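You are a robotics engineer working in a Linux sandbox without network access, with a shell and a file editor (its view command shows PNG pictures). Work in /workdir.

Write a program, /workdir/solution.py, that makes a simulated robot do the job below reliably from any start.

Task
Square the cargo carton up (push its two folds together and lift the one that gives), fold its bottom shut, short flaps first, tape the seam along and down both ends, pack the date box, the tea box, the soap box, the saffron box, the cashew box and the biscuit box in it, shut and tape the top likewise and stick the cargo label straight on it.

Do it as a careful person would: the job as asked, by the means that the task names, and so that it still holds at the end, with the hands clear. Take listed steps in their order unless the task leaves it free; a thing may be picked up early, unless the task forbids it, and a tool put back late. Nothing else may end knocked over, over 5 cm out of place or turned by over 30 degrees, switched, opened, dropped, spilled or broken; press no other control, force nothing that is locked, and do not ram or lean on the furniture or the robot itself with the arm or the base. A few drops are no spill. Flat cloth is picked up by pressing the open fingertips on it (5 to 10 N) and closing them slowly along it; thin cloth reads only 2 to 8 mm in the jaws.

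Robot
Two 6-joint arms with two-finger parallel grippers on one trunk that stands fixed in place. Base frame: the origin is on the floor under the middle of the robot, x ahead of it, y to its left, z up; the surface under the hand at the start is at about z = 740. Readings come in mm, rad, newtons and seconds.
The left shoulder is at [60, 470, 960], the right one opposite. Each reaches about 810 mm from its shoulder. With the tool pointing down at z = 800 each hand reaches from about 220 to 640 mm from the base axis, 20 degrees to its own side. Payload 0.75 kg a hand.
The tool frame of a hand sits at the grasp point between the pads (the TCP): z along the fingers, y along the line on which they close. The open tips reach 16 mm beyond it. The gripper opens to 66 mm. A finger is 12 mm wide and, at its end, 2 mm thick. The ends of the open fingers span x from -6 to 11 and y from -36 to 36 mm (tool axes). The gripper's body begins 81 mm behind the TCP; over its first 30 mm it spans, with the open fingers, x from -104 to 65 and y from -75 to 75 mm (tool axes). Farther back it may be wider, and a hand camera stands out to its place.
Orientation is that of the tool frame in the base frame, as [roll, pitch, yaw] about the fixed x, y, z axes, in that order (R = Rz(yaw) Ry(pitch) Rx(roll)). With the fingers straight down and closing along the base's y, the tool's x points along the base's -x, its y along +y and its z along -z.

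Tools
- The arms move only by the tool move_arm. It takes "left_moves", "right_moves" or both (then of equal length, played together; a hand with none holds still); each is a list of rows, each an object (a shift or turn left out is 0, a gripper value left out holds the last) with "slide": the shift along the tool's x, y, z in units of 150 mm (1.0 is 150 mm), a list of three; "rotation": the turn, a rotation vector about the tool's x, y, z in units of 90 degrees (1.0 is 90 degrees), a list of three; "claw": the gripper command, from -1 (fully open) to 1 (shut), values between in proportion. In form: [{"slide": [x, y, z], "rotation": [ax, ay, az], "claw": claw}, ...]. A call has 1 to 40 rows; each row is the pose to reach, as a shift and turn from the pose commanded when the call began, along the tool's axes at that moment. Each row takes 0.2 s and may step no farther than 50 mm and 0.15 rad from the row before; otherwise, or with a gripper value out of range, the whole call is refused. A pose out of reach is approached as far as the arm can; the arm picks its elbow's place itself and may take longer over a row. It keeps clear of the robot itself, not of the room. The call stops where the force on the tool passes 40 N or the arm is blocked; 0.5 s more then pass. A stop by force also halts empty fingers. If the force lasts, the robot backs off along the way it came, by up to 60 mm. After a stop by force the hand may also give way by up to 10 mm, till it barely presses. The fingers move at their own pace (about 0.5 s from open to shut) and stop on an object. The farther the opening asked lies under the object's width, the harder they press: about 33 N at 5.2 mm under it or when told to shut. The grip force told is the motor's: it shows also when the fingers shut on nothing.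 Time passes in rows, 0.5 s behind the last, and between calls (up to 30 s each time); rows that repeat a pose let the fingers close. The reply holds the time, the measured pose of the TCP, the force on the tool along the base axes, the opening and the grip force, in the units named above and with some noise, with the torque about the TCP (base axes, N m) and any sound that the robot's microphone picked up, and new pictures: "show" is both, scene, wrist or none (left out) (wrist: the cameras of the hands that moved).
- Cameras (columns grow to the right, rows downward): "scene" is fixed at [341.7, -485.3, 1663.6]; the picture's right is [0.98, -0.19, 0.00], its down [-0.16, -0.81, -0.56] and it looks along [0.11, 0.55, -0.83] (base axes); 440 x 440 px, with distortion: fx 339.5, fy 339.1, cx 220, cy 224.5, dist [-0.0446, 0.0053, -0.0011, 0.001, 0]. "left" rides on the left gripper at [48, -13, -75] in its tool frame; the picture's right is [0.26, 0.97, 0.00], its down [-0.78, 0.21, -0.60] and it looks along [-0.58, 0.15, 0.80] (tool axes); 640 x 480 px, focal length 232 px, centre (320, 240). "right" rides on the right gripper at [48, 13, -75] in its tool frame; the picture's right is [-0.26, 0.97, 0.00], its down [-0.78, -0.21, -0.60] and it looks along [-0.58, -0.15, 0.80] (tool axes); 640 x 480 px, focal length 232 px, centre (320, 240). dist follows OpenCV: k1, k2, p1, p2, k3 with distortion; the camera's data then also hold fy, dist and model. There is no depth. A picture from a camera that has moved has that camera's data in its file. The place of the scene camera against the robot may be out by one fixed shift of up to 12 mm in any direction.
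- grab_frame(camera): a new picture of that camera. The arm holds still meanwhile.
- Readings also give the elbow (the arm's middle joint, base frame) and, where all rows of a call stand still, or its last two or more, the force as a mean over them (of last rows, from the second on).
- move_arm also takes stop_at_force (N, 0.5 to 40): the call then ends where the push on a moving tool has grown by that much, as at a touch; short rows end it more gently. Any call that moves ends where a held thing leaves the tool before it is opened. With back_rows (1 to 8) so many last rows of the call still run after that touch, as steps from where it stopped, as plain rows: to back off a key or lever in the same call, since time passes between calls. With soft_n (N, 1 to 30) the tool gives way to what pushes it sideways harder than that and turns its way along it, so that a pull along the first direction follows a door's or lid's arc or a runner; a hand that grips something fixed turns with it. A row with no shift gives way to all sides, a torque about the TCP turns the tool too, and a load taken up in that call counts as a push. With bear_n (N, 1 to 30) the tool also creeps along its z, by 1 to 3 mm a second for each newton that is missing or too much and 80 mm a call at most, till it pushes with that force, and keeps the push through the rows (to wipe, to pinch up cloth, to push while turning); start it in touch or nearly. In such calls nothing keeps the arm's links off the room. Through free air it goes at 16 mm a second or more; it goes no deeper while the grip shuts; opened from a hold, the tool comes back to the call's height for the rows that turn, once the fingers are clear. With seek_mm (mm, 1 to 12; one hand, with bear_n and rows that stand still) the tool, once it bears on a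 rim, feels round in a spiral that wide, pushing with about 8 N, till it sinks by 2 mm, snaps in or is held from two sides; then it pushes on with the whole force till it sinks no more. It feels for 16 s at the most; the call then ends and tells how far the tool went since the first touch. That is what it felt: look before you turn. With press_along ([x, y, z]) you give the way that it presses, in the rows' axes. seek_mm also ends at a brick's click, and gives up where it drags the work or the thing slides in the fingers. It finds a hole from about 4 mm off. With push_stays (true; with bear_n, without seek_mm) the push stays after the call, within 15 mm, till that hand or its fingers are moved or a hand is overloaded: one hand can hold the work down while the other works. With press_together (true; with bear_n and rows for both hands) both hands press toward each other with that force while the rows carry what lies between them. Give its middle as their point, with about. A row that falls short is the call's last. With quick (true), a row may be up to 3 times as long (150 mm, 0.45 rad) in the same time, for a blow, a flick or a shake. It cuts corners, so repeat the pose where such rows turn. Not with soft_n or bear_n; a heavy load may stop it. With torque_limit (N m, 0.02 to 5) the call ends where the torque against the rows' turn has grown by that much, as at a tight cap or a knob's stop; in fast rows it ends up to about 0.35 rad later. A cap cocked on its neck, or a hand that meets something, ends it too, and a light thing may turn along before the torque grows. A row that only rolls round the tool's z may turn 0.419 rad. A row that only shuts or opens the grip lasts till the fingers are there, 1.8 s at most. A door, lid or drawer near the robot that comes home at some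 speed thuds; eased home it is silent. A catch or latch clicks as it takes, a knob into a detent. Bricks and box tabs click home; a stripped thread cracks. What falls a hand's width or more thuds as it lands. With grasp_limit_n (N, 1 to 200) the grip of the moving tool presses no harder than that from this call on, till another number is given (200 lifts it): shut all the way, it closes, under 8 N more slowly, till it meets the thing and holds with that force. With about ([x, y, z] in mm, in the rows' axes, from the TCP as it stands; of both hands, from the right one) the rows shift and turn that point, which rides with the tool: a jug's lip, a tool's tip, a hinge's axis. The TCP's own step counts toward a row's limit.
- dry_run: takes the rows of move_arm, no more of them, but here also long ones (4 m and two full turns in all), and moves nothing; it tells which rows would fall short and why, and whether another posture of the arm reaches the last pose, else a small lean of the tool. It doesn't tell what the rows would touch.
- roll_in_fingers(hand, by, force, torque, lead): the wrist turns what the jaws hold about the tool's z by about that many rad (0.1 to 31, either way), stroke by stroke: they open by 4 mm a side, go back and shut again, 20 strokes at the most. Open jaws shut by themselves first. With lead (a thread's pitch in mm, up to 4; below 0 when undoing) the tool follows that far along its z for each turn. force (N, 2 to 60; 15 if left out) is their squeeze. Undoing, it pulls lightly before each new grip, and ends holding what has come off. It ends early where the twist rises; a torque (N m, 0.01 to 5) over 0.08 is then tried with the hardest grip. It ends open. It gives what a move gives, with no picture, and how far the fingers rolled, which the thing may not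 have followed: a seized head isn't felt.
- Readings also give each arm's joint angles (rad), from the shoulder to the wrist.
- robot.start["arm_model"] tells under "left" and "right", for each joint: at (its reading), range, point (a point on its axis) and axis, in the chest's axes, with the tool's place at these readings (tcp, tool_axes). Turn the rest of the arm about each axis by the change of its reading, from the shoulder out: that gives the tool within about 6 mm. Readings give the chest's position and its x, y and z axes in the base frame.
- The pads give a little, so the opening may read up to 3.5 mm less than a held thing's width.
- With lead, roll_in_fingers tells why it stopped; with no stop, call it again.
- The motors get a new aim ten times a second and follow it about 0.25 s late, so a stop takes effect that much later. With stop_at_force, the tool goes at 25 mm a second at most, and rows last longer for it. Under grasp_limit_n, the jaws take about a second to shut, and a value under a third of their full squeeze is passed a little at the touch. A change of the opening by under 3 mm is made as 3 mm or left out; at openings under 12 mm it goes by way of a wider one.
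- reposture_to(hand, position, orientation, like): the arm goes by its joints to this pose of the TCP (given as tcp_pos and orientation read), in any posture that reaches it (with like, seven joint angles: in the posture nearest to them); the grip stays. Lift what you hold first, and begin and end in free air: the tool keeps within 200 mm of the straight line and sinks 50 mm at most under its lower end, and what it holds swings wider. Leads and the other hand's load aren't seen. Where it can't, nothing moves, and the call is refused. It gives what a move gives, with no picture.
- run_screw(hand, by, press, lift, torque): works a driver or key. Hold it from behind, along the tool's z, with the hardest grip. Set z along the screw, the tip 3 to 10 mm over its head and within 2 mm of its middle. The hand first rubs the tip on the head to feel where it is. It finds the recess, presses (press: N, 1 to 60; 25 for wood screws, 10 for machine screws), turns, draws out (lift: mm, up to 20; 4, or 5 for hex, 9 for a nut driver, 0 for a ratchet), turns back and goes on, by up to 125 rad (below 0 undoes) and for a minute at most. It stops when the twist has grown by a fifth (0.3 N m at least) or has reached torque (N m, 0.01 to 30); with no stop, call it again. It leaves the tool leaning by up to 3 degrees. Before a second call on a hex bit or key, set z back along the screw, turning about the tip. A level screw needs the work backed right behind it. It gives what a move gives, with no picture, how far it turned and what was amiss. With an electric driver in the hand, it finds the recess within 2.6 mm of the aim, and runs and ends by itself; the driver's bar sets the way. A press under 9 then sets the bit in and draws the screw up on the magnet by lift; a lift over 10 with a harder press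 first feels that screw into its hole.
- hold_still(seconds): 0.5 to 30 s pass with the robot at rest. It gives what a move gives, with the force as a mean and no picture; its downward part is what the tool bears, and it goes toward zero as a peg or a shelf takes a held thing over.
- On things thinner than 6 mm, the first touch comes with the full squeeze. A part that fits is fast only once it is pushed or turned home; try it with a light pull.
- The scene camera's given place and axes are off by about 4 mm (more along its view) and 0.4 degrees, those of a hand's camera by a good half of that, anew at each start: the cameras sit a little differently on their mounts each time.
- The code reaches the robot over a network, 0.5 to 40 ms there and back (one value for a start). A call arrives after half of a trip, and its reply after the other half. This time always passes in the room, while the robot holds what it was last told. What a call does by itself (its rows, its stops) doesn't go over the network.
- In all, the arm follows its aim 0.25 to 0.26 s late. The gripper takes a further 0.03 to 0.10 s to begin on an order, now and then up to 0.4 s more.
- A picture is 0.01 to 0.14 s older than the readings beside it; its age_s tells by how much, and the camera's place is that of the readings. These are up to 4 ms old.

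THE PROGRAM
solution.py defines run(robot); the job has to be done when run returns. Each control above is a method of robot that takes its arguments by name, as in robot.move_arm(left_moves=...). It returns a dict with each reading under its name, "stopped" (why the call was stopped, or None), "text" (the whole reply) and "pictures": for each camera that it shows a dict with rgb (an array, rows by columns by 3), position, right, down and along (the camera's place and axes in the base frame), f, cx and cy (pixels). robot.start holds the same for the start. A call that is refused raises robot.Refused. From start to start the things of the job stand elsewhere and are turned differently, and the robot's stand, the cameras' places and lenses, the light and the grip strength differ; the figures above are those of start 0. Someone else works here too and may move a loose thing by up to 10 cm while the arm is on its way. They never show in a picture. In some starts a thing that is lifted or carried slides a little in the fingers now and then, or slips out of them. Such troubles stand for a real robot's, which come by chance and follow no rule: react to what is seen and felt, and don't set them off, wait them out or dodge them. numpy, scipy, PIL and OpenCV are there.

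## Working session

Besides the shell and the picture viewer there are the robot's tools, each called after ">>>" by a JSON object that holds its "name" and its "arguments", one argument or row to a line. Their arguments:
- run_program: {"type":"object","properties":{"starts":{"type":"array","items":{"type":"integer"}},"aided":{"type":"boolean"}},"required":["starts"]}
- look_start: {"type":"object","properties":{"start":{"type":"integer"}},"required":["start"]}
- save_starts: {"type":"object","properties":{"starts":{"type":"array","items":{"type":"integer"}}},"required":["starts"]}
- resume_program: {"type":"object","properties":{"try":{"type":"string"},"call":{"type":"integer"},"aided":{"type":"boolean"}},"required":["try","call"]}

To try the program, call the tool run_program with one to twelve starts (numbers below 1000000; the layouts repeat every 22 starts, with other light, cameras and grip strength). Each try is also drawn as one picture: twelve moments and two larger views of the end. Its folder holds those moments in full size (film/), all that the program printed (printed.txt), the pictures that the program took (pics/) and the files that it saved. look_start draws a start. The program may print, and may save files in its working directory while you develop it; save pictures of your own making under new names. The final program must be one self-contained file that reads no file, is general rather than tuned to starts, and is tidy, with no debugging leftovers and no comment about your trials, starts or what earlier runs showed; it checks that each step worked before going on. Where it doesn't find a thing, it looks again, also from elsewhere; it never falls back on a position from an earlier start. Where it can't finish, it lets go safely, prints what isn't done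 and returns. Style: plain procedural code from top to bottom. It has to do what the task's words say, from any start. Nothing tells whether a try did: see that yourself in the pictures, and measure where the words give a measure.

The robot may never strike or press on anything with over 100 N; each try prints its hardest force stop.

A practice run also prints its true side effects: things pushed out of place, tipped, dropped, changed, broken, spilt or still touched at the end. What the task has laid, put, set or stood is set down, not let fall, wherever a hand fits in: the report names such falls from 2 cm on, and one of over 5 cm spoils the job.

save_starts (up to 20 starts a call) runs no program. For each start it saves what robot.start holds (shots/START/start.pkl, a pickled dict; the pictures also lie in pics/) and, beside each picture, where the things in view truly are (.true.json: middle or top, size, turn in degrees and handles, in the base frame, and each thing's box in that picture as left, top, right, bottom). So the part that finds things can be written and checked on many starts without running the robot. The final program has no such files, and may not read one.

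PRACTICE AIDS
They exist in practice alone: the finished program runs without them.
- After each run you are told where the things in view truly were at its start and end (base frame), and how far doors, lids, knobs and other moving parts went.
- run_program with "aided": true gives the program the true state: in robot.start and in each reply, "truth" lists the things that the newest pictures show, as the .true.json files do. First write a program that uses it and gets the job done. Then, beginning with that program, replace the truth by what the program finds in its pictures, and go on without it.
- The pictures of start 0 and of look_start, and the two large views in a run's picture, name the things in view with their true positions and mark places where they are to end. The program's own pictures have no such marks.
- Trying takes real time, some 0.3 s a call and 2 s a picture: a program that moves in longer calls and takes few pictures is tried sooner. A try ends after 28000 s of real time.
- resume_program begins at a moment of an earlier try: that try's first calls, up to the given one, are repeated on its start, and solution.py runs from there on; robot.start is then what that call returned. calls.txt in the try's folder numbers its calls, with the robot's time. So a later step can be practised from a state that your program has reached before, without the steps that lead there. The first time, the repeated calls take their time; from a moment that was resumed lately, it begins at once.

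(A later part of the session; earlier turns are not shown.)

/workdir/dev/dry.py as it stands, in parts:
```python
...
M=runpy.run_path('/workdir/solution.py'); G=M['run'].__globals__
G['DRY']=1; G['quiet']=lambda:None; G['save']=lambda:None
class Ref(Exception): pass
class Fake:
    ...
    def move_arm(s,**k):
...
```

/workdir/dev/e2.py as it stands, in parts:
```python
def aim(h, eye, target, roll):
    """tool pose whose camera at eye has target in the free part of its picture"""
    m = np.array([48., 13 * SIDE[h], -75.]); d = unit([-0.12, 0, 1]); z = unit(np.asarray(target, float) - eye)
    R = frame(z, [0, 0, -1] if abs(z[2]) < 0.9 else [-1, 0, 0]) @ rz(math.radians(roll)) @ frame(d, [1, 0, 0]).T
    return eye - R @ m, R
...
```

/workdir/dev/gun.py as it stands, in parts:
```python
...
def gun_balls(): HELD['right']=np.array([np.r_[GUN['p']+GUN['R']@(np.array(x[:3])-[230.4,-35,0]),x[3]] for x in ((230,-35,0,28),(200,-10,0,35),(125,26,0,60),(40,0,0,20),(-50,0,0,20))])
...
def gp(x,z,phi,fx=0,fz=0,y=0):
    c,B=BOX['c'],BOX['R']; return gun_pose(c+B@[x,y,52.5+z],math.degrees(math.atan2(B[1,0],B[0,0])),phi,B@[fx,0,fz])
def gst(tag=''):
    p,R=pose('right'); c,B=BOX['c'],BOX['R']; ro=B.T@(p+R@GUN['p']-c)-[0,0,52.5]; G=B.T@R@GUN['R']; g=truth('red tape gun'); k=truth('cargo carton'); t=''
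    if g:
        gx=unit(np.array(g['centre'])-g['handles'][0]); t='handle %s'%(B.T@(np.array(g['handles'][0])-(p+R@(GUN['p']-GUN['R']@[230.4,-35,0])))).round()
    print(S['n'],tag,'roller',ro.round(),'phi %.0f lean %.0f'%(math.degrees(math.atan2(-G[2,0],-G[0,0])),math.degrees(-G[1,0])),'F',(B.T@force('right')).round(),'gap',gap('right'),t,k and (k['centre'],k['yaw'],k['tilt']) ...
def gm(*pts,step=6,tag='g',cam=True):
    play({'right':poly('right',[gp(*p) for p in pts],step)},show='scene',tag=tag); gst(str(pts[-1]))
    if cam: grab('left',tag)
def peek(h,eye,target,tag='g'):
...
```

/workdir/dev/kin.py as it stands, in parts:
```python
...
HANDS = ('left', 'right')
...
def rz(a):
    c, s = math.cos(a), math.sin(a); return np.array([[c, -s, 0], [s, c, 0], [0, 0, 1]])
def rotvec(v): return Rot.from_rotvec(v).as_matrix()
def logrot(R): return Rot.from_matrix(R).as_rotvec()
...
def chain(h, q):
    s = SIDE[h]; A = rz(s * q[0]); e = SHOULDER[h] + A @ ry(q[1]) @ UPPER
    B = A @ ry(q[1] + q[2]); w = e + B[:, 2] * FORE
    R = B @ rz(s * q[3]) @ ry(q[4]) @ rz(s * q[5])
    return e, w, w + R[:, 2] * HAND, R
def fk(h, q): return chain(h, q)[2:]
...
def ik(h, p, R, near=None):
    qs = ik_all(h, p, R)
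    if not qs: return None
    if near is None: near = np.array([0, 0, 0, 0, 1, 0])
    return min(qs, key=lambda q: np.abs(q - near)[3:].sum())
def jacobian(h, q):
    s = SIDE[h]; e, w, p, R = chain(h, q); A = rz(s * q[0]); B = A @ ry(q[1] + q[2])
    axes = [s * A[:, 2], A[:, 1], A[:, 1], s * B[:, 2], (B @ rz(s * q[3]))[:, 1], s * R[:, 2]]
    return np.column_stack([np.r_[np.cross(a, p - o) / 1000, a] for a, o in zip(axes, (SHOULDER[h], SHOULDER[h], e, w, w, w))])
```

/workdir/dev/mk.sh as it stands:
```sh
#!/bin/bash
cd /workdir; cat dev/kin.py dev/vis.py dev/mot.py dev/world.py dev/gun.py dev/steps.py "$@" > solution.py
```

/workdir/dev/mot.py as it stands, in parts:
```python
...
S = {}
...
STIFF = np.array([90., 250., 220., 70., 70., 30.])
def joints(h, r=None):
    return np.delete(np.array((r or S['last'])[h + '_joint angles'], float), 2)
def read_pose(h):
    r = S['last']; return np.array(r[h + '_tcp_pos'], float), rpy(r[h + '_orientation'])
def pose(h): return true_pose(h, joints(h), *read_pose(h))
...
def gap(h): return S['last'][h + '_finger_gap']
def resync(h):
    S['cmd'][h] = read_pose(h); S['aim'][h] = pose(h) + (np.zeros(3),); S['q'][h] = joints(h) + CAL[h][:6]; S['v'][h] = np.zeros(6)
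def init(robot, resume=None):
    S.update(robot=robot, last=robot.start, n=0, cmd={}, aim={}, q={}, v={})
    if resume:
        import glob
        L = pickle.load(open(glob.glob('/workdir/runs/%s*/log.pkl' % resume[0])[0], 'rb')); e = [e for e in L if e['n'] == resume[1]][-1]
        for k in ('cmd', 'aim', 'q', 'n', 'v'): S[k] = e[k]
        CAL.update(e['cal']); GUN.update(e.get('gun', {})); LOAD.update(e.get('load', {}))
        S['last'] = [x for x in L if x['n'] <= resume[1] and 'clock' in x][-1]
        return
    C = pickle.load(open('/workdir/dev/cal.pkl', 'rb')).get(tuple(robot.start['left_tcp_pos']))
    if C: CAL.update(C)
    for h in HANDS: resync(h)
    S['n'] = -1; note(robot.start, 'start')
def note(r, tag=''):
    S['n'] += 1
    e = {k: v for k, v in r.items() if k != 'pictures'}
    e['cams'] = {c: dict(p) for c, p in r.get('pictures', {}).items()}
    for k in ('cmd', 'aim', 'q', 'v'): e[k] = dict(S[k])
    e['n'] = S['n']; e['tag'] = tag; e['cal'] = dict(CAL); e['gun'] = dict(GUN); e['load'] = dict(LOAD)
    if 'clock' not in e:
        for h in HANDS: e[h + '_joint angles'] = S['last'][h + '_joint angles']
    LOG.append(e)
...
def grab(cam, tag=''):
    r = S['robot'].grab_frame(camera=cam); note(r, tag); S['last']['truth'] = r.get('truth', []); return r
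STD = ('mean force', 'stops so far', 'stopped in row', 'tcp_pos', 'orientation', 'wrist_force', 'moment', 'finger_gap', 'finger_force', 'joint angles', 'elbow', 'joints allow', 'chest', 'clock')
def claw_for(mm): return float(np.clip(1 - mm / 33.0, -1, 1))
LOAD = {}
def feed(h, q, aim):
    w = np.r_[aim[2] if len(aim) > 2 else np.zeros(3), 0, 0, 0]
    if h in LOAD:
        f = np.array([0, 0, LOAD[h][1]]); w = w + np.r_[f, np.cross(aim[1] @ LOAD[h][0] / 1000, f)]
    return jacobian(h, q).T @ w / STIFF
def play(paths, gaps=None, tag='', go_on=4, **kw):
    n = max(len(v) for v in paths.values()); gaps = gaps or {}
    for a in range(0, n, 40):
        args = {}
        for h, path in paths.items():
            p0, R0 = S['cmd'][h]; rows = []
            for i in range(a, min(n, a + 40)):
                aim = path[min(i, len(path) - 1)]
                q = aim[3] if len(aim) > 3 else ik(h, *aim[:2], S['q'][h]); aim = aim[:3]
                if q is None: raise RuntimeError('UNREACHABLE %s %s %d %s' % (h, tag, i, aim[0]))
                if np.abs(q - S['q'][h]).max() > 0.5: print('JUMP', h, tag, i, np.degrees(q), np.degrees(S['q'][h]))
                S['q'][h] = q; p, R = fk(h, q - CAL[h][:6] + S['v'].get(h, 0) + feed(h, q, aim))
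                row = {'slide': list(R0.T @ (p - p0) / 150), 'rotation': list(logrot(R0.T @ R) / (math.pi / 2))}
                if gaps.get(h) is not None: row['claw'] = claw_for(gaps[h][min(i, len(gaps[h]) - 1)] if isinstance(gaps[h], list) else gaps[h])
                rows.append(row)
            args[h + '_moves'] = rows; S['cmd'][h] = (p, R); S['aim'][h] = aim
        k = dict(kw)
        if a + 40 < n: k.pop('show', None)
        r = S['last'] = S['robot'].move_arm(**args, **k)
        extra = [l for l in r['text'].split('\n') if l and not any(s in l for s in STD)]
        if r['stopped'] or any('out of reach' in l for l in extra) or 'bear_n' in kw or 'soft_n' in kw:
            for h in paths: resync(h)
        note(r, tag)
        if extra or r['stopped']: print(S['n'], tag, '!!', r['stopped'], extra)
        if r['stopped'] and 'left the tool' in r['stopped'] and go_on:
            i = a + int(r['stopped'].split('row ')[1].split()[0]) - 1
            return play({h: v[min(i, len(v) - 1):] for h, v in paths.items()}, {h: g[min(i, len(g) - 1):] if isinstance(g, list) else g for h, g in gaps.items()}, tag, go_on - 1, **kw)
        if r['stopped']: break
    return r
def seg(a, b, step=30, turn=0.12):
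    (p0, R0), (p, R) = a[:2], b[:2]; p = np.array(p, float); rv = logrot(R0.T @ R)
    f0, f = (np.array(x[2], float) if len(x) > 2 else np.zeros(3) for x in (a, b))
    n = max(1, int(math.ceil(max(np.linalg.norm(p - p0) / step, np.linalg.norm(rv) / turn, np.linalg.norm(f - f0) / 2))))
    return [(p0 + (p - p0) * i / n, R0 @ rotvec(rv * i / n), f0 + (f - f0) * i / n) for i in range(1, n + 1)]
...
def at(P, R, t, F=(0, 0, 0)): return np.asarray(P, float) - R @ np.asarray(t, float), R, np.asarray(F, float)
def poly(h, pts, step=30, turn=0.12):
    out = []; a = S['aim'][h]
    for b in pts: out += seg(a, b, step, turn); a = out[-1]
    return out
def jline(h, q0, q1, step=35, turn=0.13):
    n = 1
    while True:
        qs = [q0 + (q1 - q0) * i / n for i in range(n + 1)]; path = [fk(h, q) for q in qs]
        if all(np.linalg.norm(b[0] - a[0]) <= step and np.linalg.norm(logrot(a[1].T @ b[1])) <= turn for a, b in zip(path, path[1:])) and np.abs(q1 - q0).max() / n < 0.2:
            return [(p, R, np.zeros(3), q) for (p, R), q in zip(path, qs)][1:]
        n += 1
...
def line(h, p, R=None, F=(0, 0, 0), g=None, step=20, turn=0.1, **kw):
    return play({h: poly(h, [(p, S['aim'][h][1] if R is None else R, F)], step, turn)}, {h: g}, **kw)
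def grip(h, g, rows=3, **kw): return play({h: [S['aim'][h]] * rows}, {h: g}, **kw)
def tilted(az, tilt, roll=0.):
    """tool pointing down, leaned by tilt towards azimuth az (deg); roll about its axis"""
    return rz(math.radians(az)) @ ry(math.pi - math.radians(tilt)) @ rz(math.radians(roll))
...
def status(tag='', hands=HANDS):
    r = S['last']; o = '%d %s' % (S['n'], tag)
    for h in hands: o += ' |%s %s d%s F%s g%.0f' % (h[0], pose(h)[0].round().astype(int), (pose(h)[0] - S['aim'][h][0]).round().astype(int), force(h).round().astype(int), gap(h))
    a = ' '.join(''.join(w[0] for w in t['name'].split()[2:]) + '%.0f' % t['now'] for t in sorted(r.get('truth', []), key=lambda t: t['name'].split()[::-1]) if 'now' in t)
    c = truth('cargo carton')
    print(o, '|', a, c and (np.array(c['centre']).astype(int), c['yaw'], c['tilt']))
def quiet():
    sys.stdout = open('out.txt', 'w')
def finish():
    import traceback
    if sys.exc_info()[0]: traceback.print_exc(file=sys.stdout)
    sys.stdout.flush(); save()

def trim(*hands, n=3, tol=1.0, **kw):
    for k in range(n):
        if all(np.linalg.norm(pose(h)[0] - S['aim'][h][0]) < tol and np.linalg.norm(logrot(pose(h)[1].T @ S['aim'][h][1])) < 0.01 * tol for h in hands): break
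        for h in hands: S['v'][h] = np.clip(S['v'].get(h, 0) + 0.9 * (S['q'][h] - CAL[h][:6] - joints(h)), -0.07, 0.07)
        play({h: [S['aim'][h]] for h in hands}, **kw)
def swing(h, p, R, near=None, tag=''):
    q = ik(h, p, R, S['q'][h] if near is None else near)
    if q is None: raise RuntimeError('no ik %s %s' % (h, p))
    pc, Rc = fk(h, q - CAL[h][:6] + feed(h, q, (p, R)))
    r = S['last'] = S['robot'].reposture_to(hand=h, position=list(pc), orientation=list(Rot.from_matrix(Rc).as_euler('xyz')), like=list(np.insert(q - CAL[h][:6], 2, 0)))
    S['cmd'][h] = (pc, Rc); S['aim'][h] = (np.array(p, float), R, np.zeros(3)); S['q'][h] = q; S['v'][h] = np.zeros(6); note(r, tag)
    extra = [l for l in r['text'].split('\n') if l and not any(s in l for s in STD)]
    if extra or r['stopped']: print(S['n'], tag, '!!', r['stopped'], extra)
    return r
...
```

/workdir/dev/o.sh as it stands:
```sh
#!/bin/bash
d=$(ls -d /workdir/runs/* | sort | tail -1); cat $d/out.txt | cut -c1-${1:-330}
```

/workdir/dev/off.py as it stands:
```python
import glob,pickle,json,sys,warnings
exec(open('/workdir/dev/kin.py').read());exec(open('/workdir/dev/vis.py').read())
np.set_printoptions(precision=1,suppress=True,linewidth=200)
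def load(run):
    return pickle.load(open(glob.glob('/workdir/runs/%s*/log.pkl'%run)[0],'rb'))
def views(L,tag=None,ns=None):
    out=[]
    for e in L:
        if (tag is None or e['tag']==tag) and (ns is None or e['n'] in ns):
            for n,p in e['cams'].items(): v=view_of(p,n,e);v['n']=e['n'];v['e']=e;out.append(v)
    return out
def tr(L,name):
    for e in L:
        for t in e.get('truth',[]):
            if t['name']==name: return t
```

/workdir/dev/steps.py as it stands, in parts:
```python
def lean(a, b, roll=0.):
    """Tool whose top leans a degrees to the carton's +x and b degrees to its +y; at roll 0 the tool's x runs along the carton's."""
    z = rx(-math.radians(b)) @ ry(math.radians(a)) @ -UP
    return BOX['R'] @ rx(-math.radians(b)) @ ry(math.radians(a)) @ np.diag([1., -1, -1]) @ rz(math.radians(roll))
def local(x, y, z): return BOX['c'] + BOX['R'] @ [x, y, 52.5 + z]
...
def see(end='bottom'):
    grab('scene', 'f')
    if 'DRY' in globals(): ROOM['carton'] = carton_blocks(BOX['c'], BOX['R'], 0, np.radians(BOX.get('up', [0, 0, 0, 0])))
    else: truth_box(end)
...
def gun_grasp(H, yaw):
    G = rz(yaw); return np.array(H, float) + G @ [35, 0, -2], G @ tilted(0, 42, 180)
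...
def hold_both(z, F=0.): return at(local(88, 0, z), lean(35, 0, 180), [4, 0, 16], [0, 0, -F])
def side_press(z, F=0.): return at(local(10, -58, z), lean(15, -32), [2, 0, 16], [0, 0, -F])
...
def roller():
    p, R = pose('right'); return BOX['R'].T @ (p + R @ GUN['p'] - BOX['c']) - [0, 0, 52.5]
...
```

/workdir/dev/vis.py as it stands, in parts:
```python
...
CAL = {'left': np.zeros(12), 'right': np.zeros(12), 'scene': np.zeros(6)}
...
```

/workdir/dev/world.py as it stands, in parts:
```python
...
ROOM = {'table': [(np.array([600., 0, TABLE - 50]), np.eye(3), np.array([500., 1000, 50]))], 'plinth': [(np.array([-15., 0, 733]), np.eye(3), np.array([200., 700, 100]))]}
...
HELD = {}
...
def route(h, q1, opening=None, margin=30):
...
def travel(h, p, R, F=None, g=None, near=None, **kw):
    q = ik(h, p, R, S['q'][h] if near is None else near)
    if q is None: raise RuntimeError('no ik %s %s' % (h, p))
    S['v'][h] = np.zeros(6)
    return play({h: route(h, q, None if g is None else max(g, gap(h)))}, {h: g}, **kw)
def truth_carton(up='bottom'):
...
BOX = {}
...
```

```bash
cd /workdir/dev; cp mot.py mot_old.py; python3 - <<'E'
s=open('mot.py').read()
s=s.replace("""def resync(h):
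    S['cmd'][h] = read_pose(h); S['aim'][h] = pose(h) + (np.zeros(3),); S['q'][h] = joints(h) + CAL[h][:6]; S['v'][h] = np.zeros(6)
""","""def resync(h):
    S['cmd'][h] = read_pose(h); S['aim'][h] = pose(h) + (np.zeros(3),); S['q'][h] = joints(h) + CAL[h][:6]; S['v'][h] = np.zeros(6)
    S['way'][h] = np.zeros(6); S['ask'][h] = joints(h); S['lost'][h] = True
""")
s=s.replace("S.update(robot=robot, last=robot.start, n=0, cmd={}, aim={}, q={}, v={})","S.update(robot=robot, last=robot.start, n=0, cmd={}, aim={}, q={}, v={}, way={}, ask={}, lost={})")
s=s.replace("""        for k in ('cmd', 'aim', 'q', 'n', 'v'): S[k] = e[k]
""","""        for k in ('cmd', 'aim', 'q', 'n', 'v'): S[k] = e[k]
        for h in HANDS: S['way'][h] = np.zeros(6); S['ask'][h] = S['q'][h] - CAL[h][:6]; S['lost'][h] = True
        for k in ('way', 'ask', 'lost'): S[k] = e.get(k, S[k])
""")
s=s.replace("for k in ('cmd', 'aim', 'q', 'v'): e[k] = dict(S[k])","for k in ('cmd', 'aim', 'q', 'v', 'way', 'ask', 'lost'): e[k] = dict(S[k])")
a=s.index("def feed("); b=s.index("def play(")
s=s[:a]+'''def own_weight(h, q):
    e, w, p, R = chain(h, q); J = jacobian(h, q); t = np.zeros(6)
    for P, m, n in ((e, 0.92, 2), (w, 0.84, 3), (w + 100 * R[:, 2] - 7 * R[:, 0], 0.9, 6)):
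        f = np.array([0, 0, -9.81 * m]); t[:n] += (J.T @ np.r_[f, np.cross((P - p) / 1000, f)])[:n]
    return t
SAG = np.radians([0, 0.117, 0.127, 0.57, 0.32, 0.3]); RUB = np.radians([0.28, 0.12, 0.13, 0.11, 0.145, 0.28]); RUB_LOAD = np.radians([0.03, 0.062, 0.068, 0.14, 0.05, 0])
def command(h, q, aim):
    w = np.r_[aim[2] if len(aim) > 2 else np.zeros(3), 0, 0, 0]
    if h in LOAD:
        f = np.array([0, 0, LOAD[h][1]]); w = w + np.r_[f, np.cross(aim[1] @ LOAD[h][0] / 1000, f)]
    t, g = jacobian(h, q).T @ w, own_weight(h, q); ask = q - CAL[h][:6] + t / STIFF - SAG * g
    S['way'][h] = np.clip(S['way'][h] + (ask - S['ask'][h]) / 0.003, -1, 1); S['ask'][h] = ask
    return ask + S['way'][h] * (RUB + RUB_LOAD * np.abs(g - 0.7 * t))
def anchor(h, gain):
    """the miss of a move through free air is put down to the commanded pose"""
    (p, R), (p1, R1), (pc, Rc) = read_pose(h), fk(h, S['q'][h] - CAL[h][:6]), S['cmd'][h]
    S['cmd'][h] = pc + gain * (p - p1), rotvec(gain * logrot(R @ R1.T)) @ Rc; S['lost'][h] = False
'''+s[b:]
s=s.replace("def play(paths, gaps=None, tag='', go_on=4, **kw):","def play(paths, gaps=None, tag='', go_on=4, free=0, **kw):")
s=s.replace("p, R = fk(h, q - CAL[h][:6] + S['v'].get(h, 0) + feed(h, q, aim))","p, R = fk(h, command(h, q, aim))")
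s=s.replace("""            for h in paths: resync(h)
        note(r, tag)""","""            for h in paths: resync(h)
        elif free and a + 40 >= n:
            for h in paths: anchor(h, 1 if S['lost'][h] else free)
        note(r, tag)""")
s=s.replace("tag, go_on - 1, **kw)","tag, go_on - 1, free, **kw)")
a=s.index("def trim("); b=s.index("def swing(")
s=s[:a]+'''def trim(*hands, n=3, tol=2.0, **kw):
    for k in range(n):
        if 'show' not in kw and all(np.linalg.norm(pose(h)[0] - S['aim'][h][0]) < tol and np.linalg.norm(logrot(pose(h)[1].T @ S['aim'][h][1])) < 0.005 * tol for h in hands): break
        if not S.pop('fresh', 0):
            for h in hands: anchor(h, 0.7)
        play({h: [S['aim'][h]] for h in hands}, **kw)
'''+s[b:]
s=s.replace("""            for h in paths: anchor(h, 1 if S['lost'][h] else free)
""","""            for h in paths: anchor(h, 1 if S['lost'][h] else free)
        S['fresh'] = free
""")
s=s.replace("fk(h, q - CAL[h][:6] + feed(h, q, (p, R)))","fk(h, command(h, q, (p, R)))")
s=s.replace("step=35, turn=0.13","step=32, turn=0.11").replace("turn=0.12","turn=0.1")
open('mot.py','w').write(s)
w=open('world.py').read()
w=w.replace("return play({h: route(h, q, None if g is None else max(g, gap(h)))}, {h: g}, **kw)","return play({h: route(h, q, None if g is None else max(g, gap(h)))}, {h: g}, free=0.6, **kw)")
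open('world.py','w').write(w)
E
cat e31.py e32.py; cat > e36.py <<'E'
def tape():
    travel('left', *hold_both(75), g=66); trim('left', n=1); status()
    travel('right', *gp(-165, -5, 78)); gst('far'); trim('right', n=2, show='both', tag='g'); gst('far')
    play({'left': poly('left', [hold_both(42), hold_both(34, 14), hold_both(0, 20), hold_both(0, 24)], 6)}, show='both', tag='g'); status('held')
    gm((-150, -50, 80), cam=False); gm((-135.5, -50, 80), (-135.5, -50, 80, 6), cam=False); gm((-135.5, -25, 80, 6), cam=False); gm((-135.5, -2, 78, 6), cam=False)
    gm((-135.5, 4, 78, 4), (-132, 13, 78, 2), (-123, 16, 78, 0), (-120, 12, 78, 0, -3), (-118, 12, 78, 0, -8), cam=False)
    gm((15, 12, 80, 0, -8), cam=False)
    p, R, F = S['aim']['left']; play({'left': poly('left', [hold_both(3), hold_both(20), (local(150, -60, 70), R)], 10)})
    BOX['up'] = [90] * 4; see(); travel('left', *at(local(-10, -130, 60), lean(15, -32), [2, 0, 16]), g=0); status()
    gm((108, 12, 76, 0, -8), cam=False); gm((112, 12, 38, 0, -7), cam=False)
    play({'left': poly('left', [side_press(30), side_press(0), side_press(0, 20)], 10)}, show='both', tag='g'); status('side')
    gm((123.5, 12, 37, 0, -7), (130, 10, 37, 0, -4), (136, 6, 37, 0, -1), step=3, cam=False)
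    gm((137, -4, 37, 0, 0), (135.5, -8, 37, -8, 0), step=3, cam=False)
    gm((135.5, -30, 37, -8, 0), step=4, cam=False); gm((135.5, -52, 37, -8, 0), step=4, cam=False)
    for phi in (46, 54): gm((135.5 + max(0, phi - 47) / 2, -52, phi, -6, 0), cam=False)
    gm((165, -55, 60), (175, -20, 75), cam=False)
    play({'left': poly('left', [side_press(2), side_press(30), (local(20, -130, 70), lean(15, -32))], 10)})
    travel('right', *gp(-100, 80, 75, 0, 0, 250)); gst('away')
    peek('left', local(235, -60, 70), local(100, 0, -10)); travel('left', [350,400,1050], tilted(0,0)); grab('scene','g')
    travel('right', *gp(-260, -40, 75, 0, 0, -60),show='both',tag='g')
def run(robot):
    init(robot,('059',89)); quiet()
    try:
        BOX.update(c=np.array([398.3,-39,876.]),R=rz(math.radians(146)),sk=0.,up=[90,53,90,53]); see()
        Rg = tilted(0, 54.4, 180); GUN.update(R=Rg.T, p=np.array([-25., 0, -31]) + Rg.T @ np.array([230.4, -35, 0])); LOAD['right'] = (Rg.T @ np.array([75., 10, 0]), 4.); gun_balls()
        ROOM['feeder']=[(np.array([320,-290,778.]),rz(math.radians(-11)),np.array([90,60,38.]))]
        tape()
    finally: finish()
E
./mk.sh dev/e36.py; python3 dry.py 18 -v 2>&1 | grep -v roller | cut -c1-150
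```

```text
def run(robot):
    init(robot,('058',80)); quiet()
    try:
        BOX.update(c=np.array([398.3,-39,876.]),R=rz(math.radians(146)),sk=0.,up=[90,53,90,53]); see()
        ROOM['feeder']=[(np.array([320,-290,778.]),rz(math.radians(-11)),np.array([90,60,38.]))]
        pick_gun([533,-483,769.],math.radians(88)); tape()
    finally: finish()
def run(robot):
    init(robot,('059',89)); quiet()
    try:
        BOX.update(c=np.array([398.3,-39,876.]),R=rz(math.radians(146)),sk=0.,up=[90,53,90,53]); see()
        ROOM['feeder']=[(np.array([320,-290,778.]),rz(math.radians(-11)),np.array([90,60,38.]))]
        Rg = tilted(0, 54.4, 180); GUN.update(R=Rg.T, p=np.array([-25., 0, -31]) + Rg.T @ np.array([230.4, -35, 0])); gun_balls()
        tape()
    finally: finish()
  dry 91 l 33 [  66   12   89  -18   49 -135] q4 49 far 535 arms 324 body 99 carton
  dry 92 l 1 [  66   12   89  -18   49 -134] q4 49 far 471 arms 340 body 96 carton
92  |l [ 315   17 1014] d[0 0 0] F[ 1 -2 -1] g66 |r [ 529 -447  930] d[ -5   1 -17] F[ 0 -1 -6] g22 | bbf53 fbf53 lbf89 rbf89 bw92 lw88 rw88 (array([ 
DRY long row right 92 28.55717452146279 0.15176147191481942
  dry 93 r 27 [ 37  19  56   0  60 -26] q4 60 far 560 arms 183 body 198 carton
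  dry 94 r 1 [ 37  20  59   1  61 -25] q4 61 far 553 arms 172 body 168 carton
  dry 95 r 1 [ 37  21  58   1  61 -25] q4 61 far 556 arms 172 body 167 carton
  dry 96 l 21 [  66   19  100  -23   39 -125] q4 39 far 469 arms 174 body 1 carton
96 held |l [307  34 903] d[ -9  16 -36] F[ 1 -2 -1] g66 |r [ 528 -131 1117] d[-1 -1  0] F[ 0 -1 -6] g22 | bbf53 fbf53 lbf89 rbf89 bw92 lw88 rw88 (arra
  dry 97 r 8 [ 37  20  70   3  53 -25] q4 53 far 550 arms 201 body 123 carton
  dry 98 r 6 [ 41  19  72   3  53 -23] q4 52 far 526 arms 174 body 120 carton
  dry 99 r 5 [ 41  21  65   2  58 -22] q4 54 far 540 arms 180 body 128 carton
  dry 100 r 4 [ 42  20  61   0  61 -21] q4 58 far 550 arms 182 body 141 carton
  dry 101 r 10 [ 42  21  61  -3  64 -19] q4 62 far 557 arms 185 body 152 carton
  dry 102 r 22 [ 57  16  65 -10  64  -2] q4 63 far 549 arms 56 body 163 carton
  dry 103 l 23 [  62   -1  109  -19   42 -135] q4 38 far 452 arms 43 body 9 carton
  dry 105 l 37 [31 34 57 39 73  0] q4 43 far 559 arms 58 body 127 carton
105  |l [ 482   71 1008] d[0 0 6] F[ 1 -2 -1] g0 |r [ 384  -36 1110] d[ -1  -2 -24] F[ 0 -1 -6] g22 | bbf53 fbf53 lbf89 rbf89 bw92 lw88 rw88 (array([ 
  dry 106 r 18 [ 72  21  59 -21  70  12] q4 65 far 555 arms 73 body 198 carton
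  dry 107 r 22 [ 95  43  40 -58  88  14] q4 70 far 587 arms 91 body 192 carton
  dry 108 l 22 [39 34 74 38 59 -1] q4 58 far 554 arms 39 body 27 carton
108 side |l [417  36 905] d[ -8  13 -37] F[ 1 -2 -1] g0 |r [ 196   94 1067] d[ -2   0 -18] F[ 0 -1 -6] g22 | bbf53 fbf53 lbf89 rbf89 bw92 lw88 rw88 (a
  dry 109 r 11 [ 97  49  28 -60  93  11] q4 89 far 600 arms 53 body 207 carton
  dry 110 r 8 [ 94  46  35 -61  91  15] q4 91 far 598 arms 43 body 201 carton
  dry 111 r 6 [ 94  45  41 -61  88  20] q4 88 far 592 arms 37 body 186 carton
  dry 112 r 6 [ 94  45  46 -61  86  23] q4 86 far 584 arms 33 body 172 carton
  dry 113 r 6 [ 91  37  53 -53  80  25] q4 80 far 576 arms 30 body 172 carton
  dry 114 r 5 [ 87  31  57 -47  75  26] q4 75 far 565 arms 26 body 169 carton
  dry 115 r 14 [ 80  23  57 -26  69  21] q4 69 far 563 arms 33 body 184 carton
  dry 116 l 20 [32 26 69 39 68 -3] q4 58 far 534 arms 27 body 36 carton
  dry 117 r 19 [ 33 -25  96   0  72 -29] q4 53 far 556 arms 60 body 222 carton
  dry 118 l 14 [ 48  -3 135 135  17 -58] q4 17 far 517 arms 276 body 70 carton
  dry 120 l 27 [ 12 -13 104   5  86  16] q4 20 far 417 arms 356 body 105 carton
Traceback (most recent call last):
  File "/workdir/solution.py", line 638, in run
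    tape()
    ~~~~^^
  File "/workdir/solution.py", line 631, in tape
    travel('right', *gp(-260, -40, 75, 0, 0, -60),show='both',tag='g')
    ~~~~~~^^^^^^^^^^^^^^^^^^^^^^^^^^^^^^^^^^^^^^^^^^^^^^^^^^^^^^^^^^^^
  File "/workdir/solution.py", line 434, in travel
    if q is None: raise RuntimeError('no ik %s %s' % (h, p))
                  ^^^^^^^^^^^^^^^^^^^^^^^^^^^^^^^^^^^^^^^^^^
RuntimeError: no ik right [ 633.2 -127.9 1081.7]
Traceback (most recent call last):
  File "/workdir/dev/dry.py", line 58, in <module>
    M['run'](Fake())
    ~~~~~~~~^^^^^^^^
  File "/workdir/solution.py", line 638, in run
    tape()
    ~~~~^^
  File "/workdir/solution.py", line 631, in tape
    travel('right', *gp(-260, -40, 75, 0, 0, -60),show='both',tag='g')
    ~~~~~~^^^^^^^^^^^^^^^^^^^^^^^^^^^^^^^^^^^^^^^^^^^^^^^^^^^^^^^^^^^^
  File "/workdir/solution.py", line 434, in travel
    if q is None: raise RuntimeError('no ik %s %s' % (h, p))
                  ^^^^^^^^^^^^^^^^^^^^^^^^^^^^^^^^^^^^^^^^^^
RuntimeError: no ik right [ 633.2 -127.9 1081.7]
```

```bash
cd /workdir/dev; python3 - <<'E'
s=open('mot.py').read()
a=s.index("def play("); b=s.index("def seg(")
s=s[:a]+'''def play(paths, gaps=None, tag='', go_on=4, free=0, **kw):
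    n = max(len(v) for v in paths.values()); gaps = gaps or {}; rows = []; last = dict(S['cmd']); told = {}
    for i in range(n):
        row = {}
        for h, path in paths.items():
            aim = path[min(i, len(path) - 1)]
            q = aim[3] if len(aim) > 3 else ik(h, *aim[:2], S['q'][h]); aim = aim[:3]
            if q is None: raise RuntimeError('UNREACHABLE %s %s %d %s' % (h, tag, i, aim[0]))
            if np.abs(q - S['q'][h]).max() > 0.5: print('JUMP', h, tag, i, np.degrees(q), np.degrees(S['q'][h]))
            S['q'][h] = q; S['aim'][h] = aim; row[h] = fk(h, command(h, q, aim))
        m = max(len(seg(last[h], row[h], 49, 0.147)) for h in paths)
        for k in range(1, m + 1):
            rows.append((i, {h: (last[h][0] + (row[h][0] - last[h][0]) * k / m, last[h][1] @ rotvec(logrot(last[h][1].T @ row[h][1]) * k / m)) for h in paths}))
        last = row
    for a in range(0, len(rows), 40):
        args = {h + '_moves': [] for h in paths}; final = a + 40 >= len(rows)
        for i, row in rows[a:a + 40]:
            for h, (p, R) in row.items():
                p0, R0 = S['cmd'][h]; g = gaps.get(h)
                args[h + '_moves'].append({'slide': list(R0.T @ (p - p0) / 150), 'rotation': list(logrot(R0.T @ R) / (math.pi / 2))})
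                if g is not None: args[h + '_moves'][-1]['claw'] = claw_for(g[min(i, len(g) - 1)] if isinstance(g, list) else g)
        S['cmd'].update(row); k = dict(kw)
        if not final: k.pop('show', None)
        r = S['last'] = S['robot'].move_arm(**args, **k)
        extra = [l for l in r['text'].split('\\n') if l and not any(s in l for s in STD)]
        if r['stopped'] or any('out of reach' in l for l in extra) or 'bear_n' in kw or 'soft_n' in kw:
            for h in paths: resync(h)
        elif free and final:
            for h in paths: anchor(h, 1 if S['lost'][h] else free)
        S['fresh'] = free
        note(r, tag)
        if extra or r['stopped']: print(S['n'], tag, '!!', r['stopped'], extra)
        if r['stopped'] and 'left the tool' in r['stopped'] and go_on:
            i = rows[a + int(r['stopped'].split('row ')[1].split()[0]) - 1][0]
            return play({h: v[min(i, len(v) - 1):] for h, v in paths.items()}, {h: g[min(i, len(g) - 1):] if isinstance(g, list) else g for h, g in gaps.items()}, tag, go_on - 1, free, **kw)
        if r['stopped']: break
    return r
'''+s[b:]
open('mot.py','w').write(s)
d=open('dry.py').read()
d=d.replace("G['DRY']=1;","G['command']=lambda h,q,aim: q-G['CAL'][h][:6]\nG['DRY']=1;")
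open('dry.py','w').write(d)
e=open('e36.py').read()
e=e.replace("""    peek('left', local(235, -60, 70), local(100, 0, -10)); travel('left', [350,400,1050], tilted(0,0)); grab('scene','g')
    travel('right', *gp(-260, -40, 75, 0, 0, -60),show='both',tag='g')
""","""    peek('left', local(235, -60, 70), local(100, 0, -10)); travel('left', [350,400,1050], tilted(0,0)); grab('scene','g')
    put_gun([533,-483,769.],math.radians(88)); peek('right', local(-240, 60, 90), local(-120, 0, -10))
def put_gun(H, yaw):
    p, R = gun_grasp(H, yaw)
    travel('right', p + [0, 0, 120], R); line('right', p + [0, 0, 45], step=12, show='both', tag='g'); gst(); LOAD.pop('right'); HELD.pop('right')
    line('right', p + [0, 0, 4], step=5, show='both', tag='g'); gst(); grip('right', 44, 4)
    play({'right': poly('right', [(p - R[:, 2] * 20 + [0, 0, 25], R), (p - R[:, 2] * 40 + [0, 0, 90], R)], 10)}, show='both', tag='g'); gst()
""")
open('e36.py','w').write(e)
E
./mk.sh dev/e36.py; python3 dry.py 18 -v 2>&1 | grep -v roller | cut -c1-150 | tail -12
```

```text
  dry 113 r 5 [ 91  32  58 -50  74  27] q4 74 far 564 arms 33 body 179 carton
  dry 114 r 14 [ 82  23  58 -30  69  22] q4 69 far 559 arms 30 body 182 carton
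  dry 115 l 20 [32 28 69 39 68 -2] q4 58 far 533 arms 28 body 57 carton
  dry 116 r 19 [ 33 -27  97   0  70 -29] q4 52 far 554 arms 62 body 221 carton
  dry 117 l 14 [ 48  -2 135 136  17 -59] q4 17 far 519 arms 277 body 65 carton
  dry 119 l 27 [ 12 -12 105   6  86  15] q4 19 far 414 arms 355 body 105 carton
  dry 121 r 28 [-12  34  84  40  74  63] q4 70 far 504 arms 578 body 136 table
  dry 122 r 7 [-12  42  86  42  67  56] q4 67 far 486 arms 667 body 61 table
  dry 123 r 9 [-12  47  85  43  64  53] q4 64 far 484 arms 809 body 20 table
  dry 124 r 4 [-12  47  85  43  64  53] q4 64 far 484 arms 812 body 20 table
  dry 125 r 13 [-15  35  82  39  76  62] q4 65 far 494 arms 813 body 29 table
  dry 126 r 10 [ 16  38  69  53  85 127] q4 77 far 530 arms 532 body 123 carton
```

>>> {"name": "resume_program", "arguments": {
  "try": "059_start18",
  "call": 89,
  "aided": true
}}

```text
start 18: the program crashed; ended at 251 s after 17 calls; force stops 0; side effects: parcel gun is still touched; picture: runs/065_start18/film.png
truly, at the start (base frame, mm): cargo carton middle [383.0, 102.0, 742.0], turned -86.0 degrees; date box middle [331.0, 334.0, 758.0], turned 96.0 degrees; cargo carton inside top [339.0, 99.0, 828.0], turned -86.0 degrees; tea box middle [611.0, 442.0, 760.0], turned 66.0 degrees; soap box middle [308.0, 450.0, 755.0], turned -153.0 degrees; saffron box middle [509.0, 342.0, 751.0], turned -74.0 degrees; cashew box middle [619.0, 307.0, 759.0], turned 99.0 degrees; biscuit box middle [452.0, 475.0, 757.0], turned -20.0 degrees; cargo label middle [292.0, -286.0, 815.0], turned -101.0 degrees; cargo carton back bottom flap middle [300.0, -74.0, 752.0], turned to 0.0 degrees (shut 90.0, open 0.0); cargo carton back wall middle [394.0,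 -68.0, 752.0], turned to 178.0 degrees (shut 90.0, open 0.0); cargo carton front bottom flap middle [289.0, 96.0, 742.0], turned to 0.0 degrees (shut 90.0, open 0.0); cargo carton left bottom flap middle [291.0, 131.0, 749.0], turned to 0.0 degrees (shut 90.0, open 0.0); cargo carton left wall middle [381.0, 137.0, 749.0], turned to 2.0 degrees (shut 90.0, open 0.0); cargo carton back top flap middle [488.0, -62.0, 752.0], turned to 0.0 degrees (shut 90.0, open 0.0); cargo carton front top flap middle [477.0, 108.0, 742.0], turned to 0.0 degrees (shut 90.0, open 0.0)
truly, at the end (base frame, mm): cargo carton middle [292.0, 25.0, 876.0], turned -46.0 degrees; date box middle [331.0, 334.0, 758.0], turned 96.0 degrees; cargo carton inside top [354.0, 86.0, 921.0], turned -46.0 degrees; tea box middle [611.0, 442.0, 760.0], turned 66.0 degrees; soap box middle [308.0, 450.0, 755.0], turned -153.0 degrees; saffron box middle [509.0, 342.0, 751.0], turned -74.0 degrees; cashew box middle [619.0, 307.0, 759.0], turned 99.0 degrees; biscuit box middle [452.0, 475.0, 757.0], turned -20.0 degrees; cargo label middle [290.0, -285.0, 815.0], turned -99.0 degrees; cargo carton back bottom flap middle [392.0, 123.0, 954.0], turned to 52.2 degrees (shut 90.0, open 0.0); red tape gun middle [245.0, 50.0, 1047.0], turned -67.0 degrees; cargo carton right bottom flap middle [410.0, 30.0, 925.0], turned to 87.5 degrees (shut 90.0, open 0.0); cargo carton back wall middle [417.0, 147.0, 876.0], turned to 90.1 degrees (shut 90.0, open 0.0); cargo carton front bottom flap middle [317.0, 49.0, 953.0], turned to 52.6 degrees (shut 90.0, open 0.0); cargo carton left bottom flap middle [300.0, 142.0, 925.0], turned to 87.5 degrees (shut 90.0, open 0.0); cargo carton left wall middle [269.0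, 173.0, 876.0], turned to 89.9 degrees (shut 90.0, open 0.0)
truly, parts that move: cargo carton back bottom flap turns from 90 (shut) to 0 (open) degrees: 0 at the start, 0 to 90.3 on the way, 52.2 at the end; cargo carton back wall turns from 90 (shut) to 0 (open) degrees: 178 at the start, 90.1 to 178 on the way, 90.1 at the end; cargo carton front bottom flap turns from 90 (shut) to 0 (open) degrees: 0 at the start, 0 to 90.3 on the way, 52.6 at the end; cargo carton left bottom flap turns from 90 (shut) to 0 (open) degrees: 0 at the start, 0 to 90 on the way, 87.5 at the end; cargo carton left wall turns from 90 (shut) to 0 (open) degrees: 2 at the start, 2 to 89.9 on the way, 89.9 at the end; cargo carton back top flap turns from 90 (shut) to 0 (open) degrees: 0 at the start, 0 to 0 on the way, 0 at the end; cargo carton front top flap turns from 90 (shut) to 0 (open) degrees: 0 at the start, 0 to 0 on the way, 0 at the end; cargo carton right bottom flap turns from 90 (shut) to 0 (open) degrees: 88.8 at the start, 87.5 to 90 on the way, 87.5 at the end
Traceback (most recent call last):
  File "solution.py", line 648, in run
    tape()
    ~~~~^^
  File "solution.py", line 626, in tape
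    gm((108, 12, 76, 0, -8), cam=False); gm((112, 12, 38, 0, -7), cam=False)
                                         ~~^^^^^^^^^^^^^^^^^^^^^^^^^^^^^^^^^
  File "solution.py", line 490, in gm
    play({'right':poly('right',[gp(*p) for p in pts],step)},show='scene',tag=tag); gst(str(pts[-1]))
    ~~~~^^^^^^^^^^^^^^^^^^^^^^^^^^^^^^^^^^^^^^^^^^^^^^^^^^^^^^^^^^^^^^^^^^^^^^^^^
  File "solution.py", line 250, in play
    if q is None: raise RuntimeError('UNREACHABLE %s %s %d %s' % (h, tag, i, aim[0]))
                  ^^^^^^^^^^^^^^^^^^^^^^^^^^^^^^^^^^^^^^^^^^^^^^^^^^^^^^^^^^^^^^^^^^^
RuntimeError: UNREACHABLE right g 4 [ 207.2  104.4 1122.9]
```

```bash
cd /workdir/dev; ./o.sh 200 | head -20; python3 up.py - 4 scene 380,10,950 500
```

```text
carton [398.8 -37.7 876. ] -214.0 1.9
92  |l [ 314   17 1014] d[-2 -1  0] F[0 0 1] g66 |r [ 530 -448  933] d[ -4   0 -14] F[-1  0 -5] g22 | bbf53 fbf53 lbf89 rbf89 ltf-0 bw92 lw88 (array([ 348, -108,  876]), -34.0, 90)
93 far roller [-161.   -5.    8.] phi 78 lean 2 F [ 1. -1. -6.] gap 21.7 handle [-1. -2.  0.] ([348.0, -108.0, 876.0], -34.0, 90) lbf89 fbf53 bbf53 rbf89 ltf-0
95 far roller [-165.   -2.    7.] phi 78 lean 1 F [ 0. -2. -2.] gap 21.7 handle [-1. -2.  1.] ([348.0, -108.0, 876.0], -34.0, 90) lbf89 fbf53 bbf53 rbf89 ltf-0
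96 held |l [309  19 941] d[-6  0  2] F[-6  4 29] g66 |r [ 528 -130 1127] d[-2 -1 10] F[ 2  1 -3] g22 | bbf90 fbf90 lbf90 ltf-0 bw92 lw88 (array([ 346, -111,  876]), -33.0, 90)
97 (-150, -50, 80) roller [-149.    7.  -60.] phi 81 lean -1 F [-2. -6. -2.] gap 21.7 handle [-1. -2.  2.] ([346.0, -111.0, 876.0], -33.0, 90) lbf90 fbf90 bbf90 rbf90
98 (-135.5, -50, 80, 6) roller [-131.    9.  -61.] phi 81 lean -1 F [-4. -4. -5.] gap 21.7 handle [-0. -0.  1.] ([346.0, -111.0, 876.0], -33.0, 90) lbf90 fbf90 bbf90 rbf90
99 (-135.5, -25, 80, 6) roller [-131.    5.  -34.] phi 80 lean -1 F [-2.  6. -7.] gap 21.7 handle [ 0. -2.  1.] ([346.0, -111.0, 876.0], -33.0, 90) lbf90 fbf90 bbf90 ltf-0
100 (-135.5, -2, 78, 6) roller [-131.    5.  -12.] phi 78 lean -1 F [-3.  3. -7.] gap 21.7 handle [ 1. -1.  2.] ([346.0, -111.0, 876.0], -33.0, 90) lbf90 fbf90 bbf90 ltf-0
101 (-118, 12, 78, 0, -8) roller [-130.   19.  -11.] phi 78 lean -4 F [-3. -1. -2.] gap 21.7 handle [ 1. -1.  2.] ([346.0, -111.0, 876.0], -33.0, 90) lbf90 fbf90 bbf90 ltf-0
102 (15, 12, 80, 0, -8) roller [-81.  25. -10.] phi 74 lean -5 F [-17.  -7.  -2.] gap 29.7 handle [ 7. -2. -5.] ([339.0, -114.0, 878.0], -34.0, 90) lbf90 fbf90 bbf90 ltf-0
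carton [324.8  15.4 876. ] -218.0 2.1
105  |l [ 417  122 1001] d[ 0  2 -1] F[-3  2 -1] g0 |r [ 394  -45 1122] d[  7 -13 -12] F[ 2 -2  0] g24 | bbf53 fbf63 lbf89 rbf89 bw92 rw88 (array([269, -51, 876]), -38.0, 90)
106 (108, 12, 76, 0, -8) roller [106.  12. -10.] phi 76 lean -3 F [-5.  7. -8.] gap 22.0 handle [ -8.  16. -15.] ([292.0, 25.0, 876.0], -46.0, 90) bbf52 rbf88 fbf53 lbf88
Traceback (most recent call last):
  File "solution.py", line 648, in run
    tape()
    ~~~~^^
  File "solution.py", line 626, in tape
    gm((108, 12, 76, 0, -8), cam=False); gm((112, 12, 38, 0, -7), cam=False)
/workdir/runs/065_start18 12 (1500, 900)
```

View /workdir/v.png

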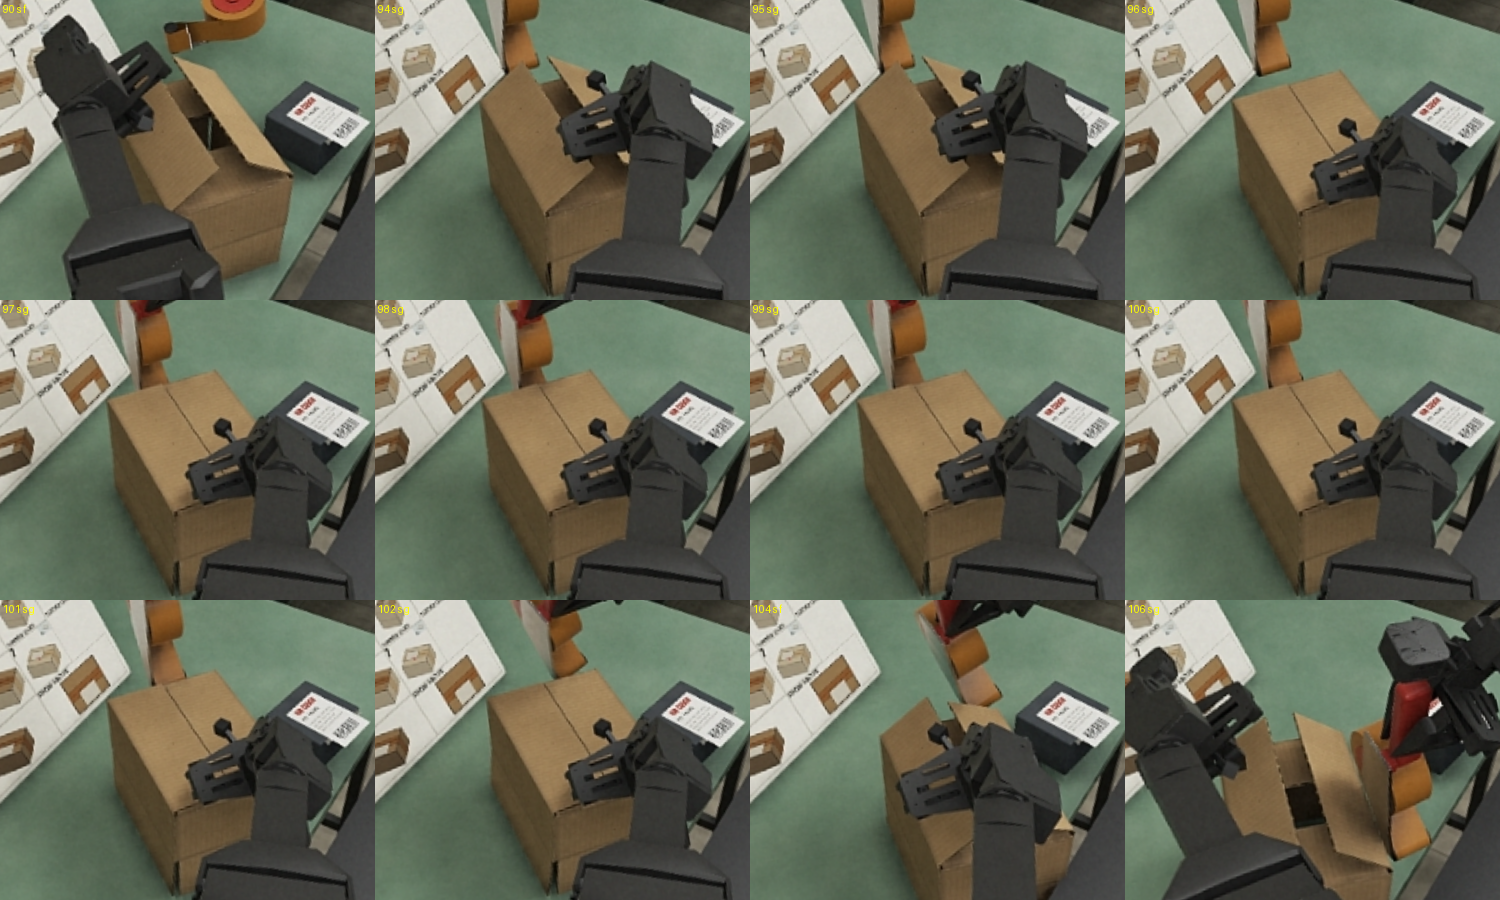

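```bash
cd /workdir/dev; python3 - <<'E'
s=open('mot.py').read()
s=s.replace("rotvec(gain * logrot(R @ R1.T)) @ Rc; S['lost'][h] = False","rotvec(gain * logrot(R @ R1.T)) @ Rc; S['lost'][h] = False\n    S['ask'][h] = S['ask'][h] + gain * (joints(h) + CAL[h][:6] - S['q'][h])")
open('mot.py','w').write(s)
E
cat > e37.py <<'E'
def run(robot):
    init(robot,('059',89)); quiet()
    try:
        BOX.update(c=np.array([398.3,-39,876.]),R=rz(math.radians(146)),sk=0.,up=[90,53,90,53]); see()
        Rg = tilted(0, 54.4, 180); GUN.update(R=Rg.T, p=np.array([-25., 0, -31]) + Rg.T @ np.array([230.4, -35, 0])); LOAD['right'] = (Rg.T @ np.array([75., 10, 0]), 4.); gun_balls()
        ROOM['feeder']=[(np.array([320,-290,778.]),rz(math.radians(-11)),np.array([90,60,38.]))]
        travel('left', *hold_both(75), g=66); trim('left', n=1); status()
        travel('right', *gp(-165, 25, 78)); gst('far')
        play({'left': poly('left', [hold_both(42), hold_both(34, 14), hold_both(0, 20), hold_both(0, 24)], 6)}, show='both', tag='g'); status('held')
        for p in ((-165,-10,78),(-165,25,78),(-155,25,78),(-165,-10,78),(-160,-55,80),(-150,-55,80)): gm(p,cam=False)
        gm((-135.5, -55, 80), (-135.5, -55, 80, 8), cam=False); x=roller()[0]
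        gm((x, -55, 80, 8), (x, -5, 78, 8), cam=False)
    finally: finish()
E
./mk.sh dev/e37.py
```

```text
(no output)
```

>>> {"name": "resume_program", "arguments": {
  "try": "059_start18",
  "call": 89,
  "aided": true
}}

```text
start 18: the program ran to its end; ended at 229 s after 13 calls; force stops 0; side effects: parcel back bottom is still touched; parcel front bottom is still touched; parcel gun is still touched; picture: runs/066_start18/film.png
truly, at the start (base frame, mm): cargo carton middle [383.0, 102.0, 742.0], turned -86.0 degrees; date box middle [331.0, 334.0, 758.0], turned 96.0 degrees; cargo carton inside top [339.0, 99.0, 828.0], turned -86.0 degrees; tea box middle [611.0, 442.0, 760.0], turned 66.0 degrees; soap box middle [308.0, 450.0, 755.0], turned -153.0 degrees; saffron box middle [509.0, 342.0, 751.0], turned -74.0 degrees; cashew box middle [619.0, 307.0, 759.0], turned 99.0 degrees; biscuit box middle [452.0, 475.0, 757.0], turned -20.0 degrees; cargo label middle [292.0, -286.0, 815.0], turned -101.0 degrees; cargo carton back bottom flap middle [300.0, -74.0, 752.0], turned to 0.0 degrees (shut 90.0, open 0.0); cargo carton back wall middle [394.0, -68.0, 752.0], turned to 178.0 degrees (shut 90.0, open 0.0); cargo carton front bottom flap middle [289.0, 96.0, 742.0], turned to 0.0 degrees (shut 90.0, open 0.0); cargo carton left bottom flap middle [291.0, 131.0, 749.0], turned to 0.0 degrees (shut 90.0, open 0.0); cargo carton left wall middle [381.0, 137.0, 749.0], turned to 2.0 degrees (shut 90.0, open 0.0); cargo carton back top flap middle [488.0, -62.0, 752.0], turned to 0.0 degrees (shut 90.0, open 0.0); cargo carton front top flap middle [477.0, 108.0, 742.0], turned to 0.0 degrees (shut 90.0, open 0.0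)
truly, at the end (base frame, mm): cargo carton middle [346.0, -110.0, 876.0], turned -34.0 degrees; date box middle [331.0, 334.0, 758.0], turned 96.0 degrees; cargo carton inside top [394.0, -38.0, 921.0], turned -34.0 degrees; tea box middle [611.0, 442.0, 760.0], turned 66.0 degrees; soap box middle [308.0, 450.0, 755.0], turned -153.0 degrees; saffron box middle [509.0, 342.0, 751.0], turned -74.0 degrees; cashew box middle [619.0, 307.0, 759.0], turned 99.0 degrees; biscuit box middle [452.0, 475.0, 757.0], turned -20.0 degrees; cargo label middle [290.0, -285.0, 815.0], turned -99.0 degrees; cargo carton left bottom flap middle [331.0, 2.0, 923.0], turned to 90.0 degrees (shut 90.0, open 0.0); cargo carton left wall middle [296.0, 28.0, 876.0], turned to 87.8 degrees (shut 90.0, open 0.0); red tape gun middle [523.0, -121.0, 1070.0], turned -34.0 degrees; cargo carton back bottom flap middle [424.0, -5.0, 927.0], turned to 90.3 degrees (shut 90.0, open 0.0); cargo carton front bottom flap middle [370.0, -74.0, 927.0], turned to 90.3 degrees (shut 90.0, open 0.0); cargo carton back wall middle [448.0, 31.0, 876.0], turned to 92.2 degrees (shut 90.0, open 0.0); cargo carton left top flap middle [296.0, 28.0, 786.0], turned to -0.0 degrees (shut 90.0, open 0.0)
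truly, parts that move: cargo carton back bottom flap turns from 90 (shut) to 0 (open) degrees: 0 at the start, 0 to 90.3 on the way, 90.3 at the end; cargo carton back wall turns from 90 (shut) to 0 (open) degrees: 178 at the start, 91.9 to 178 on the way, 92.2 at the end; cargo carton front bottom flap turns from 90 (shut) to 0 (open) degrees: 0 at the start, 0 to 90.3 on the way, 90.3 at the end; cargo carton left bottom flap turns from 90 (shut) to 0 (open) degrees: 0 at the start, 0 to 90 on the way, 90 at the end; cargo carton left wall turns from 90 (shut) to 0 (open) degrees: 2 at the start, 2 to 88.1 on the way, 87.8 at the end; cargo carton back top flap turns from 90 (shut) to 0 (open) degrees: 0 at the start, 0 to 0 on the way, 0 at the end; cargo carton front top flap turns from 90 (shut) to 0 (open) degrees: 0 at the start, 0 to 0 on the way, 0 at the end; cargo carton right bottom flap turns from 90 (shut) to 0 (open) degrees: 88.8 at the start, 88.8 to 90 on the way, 90 at the end
```

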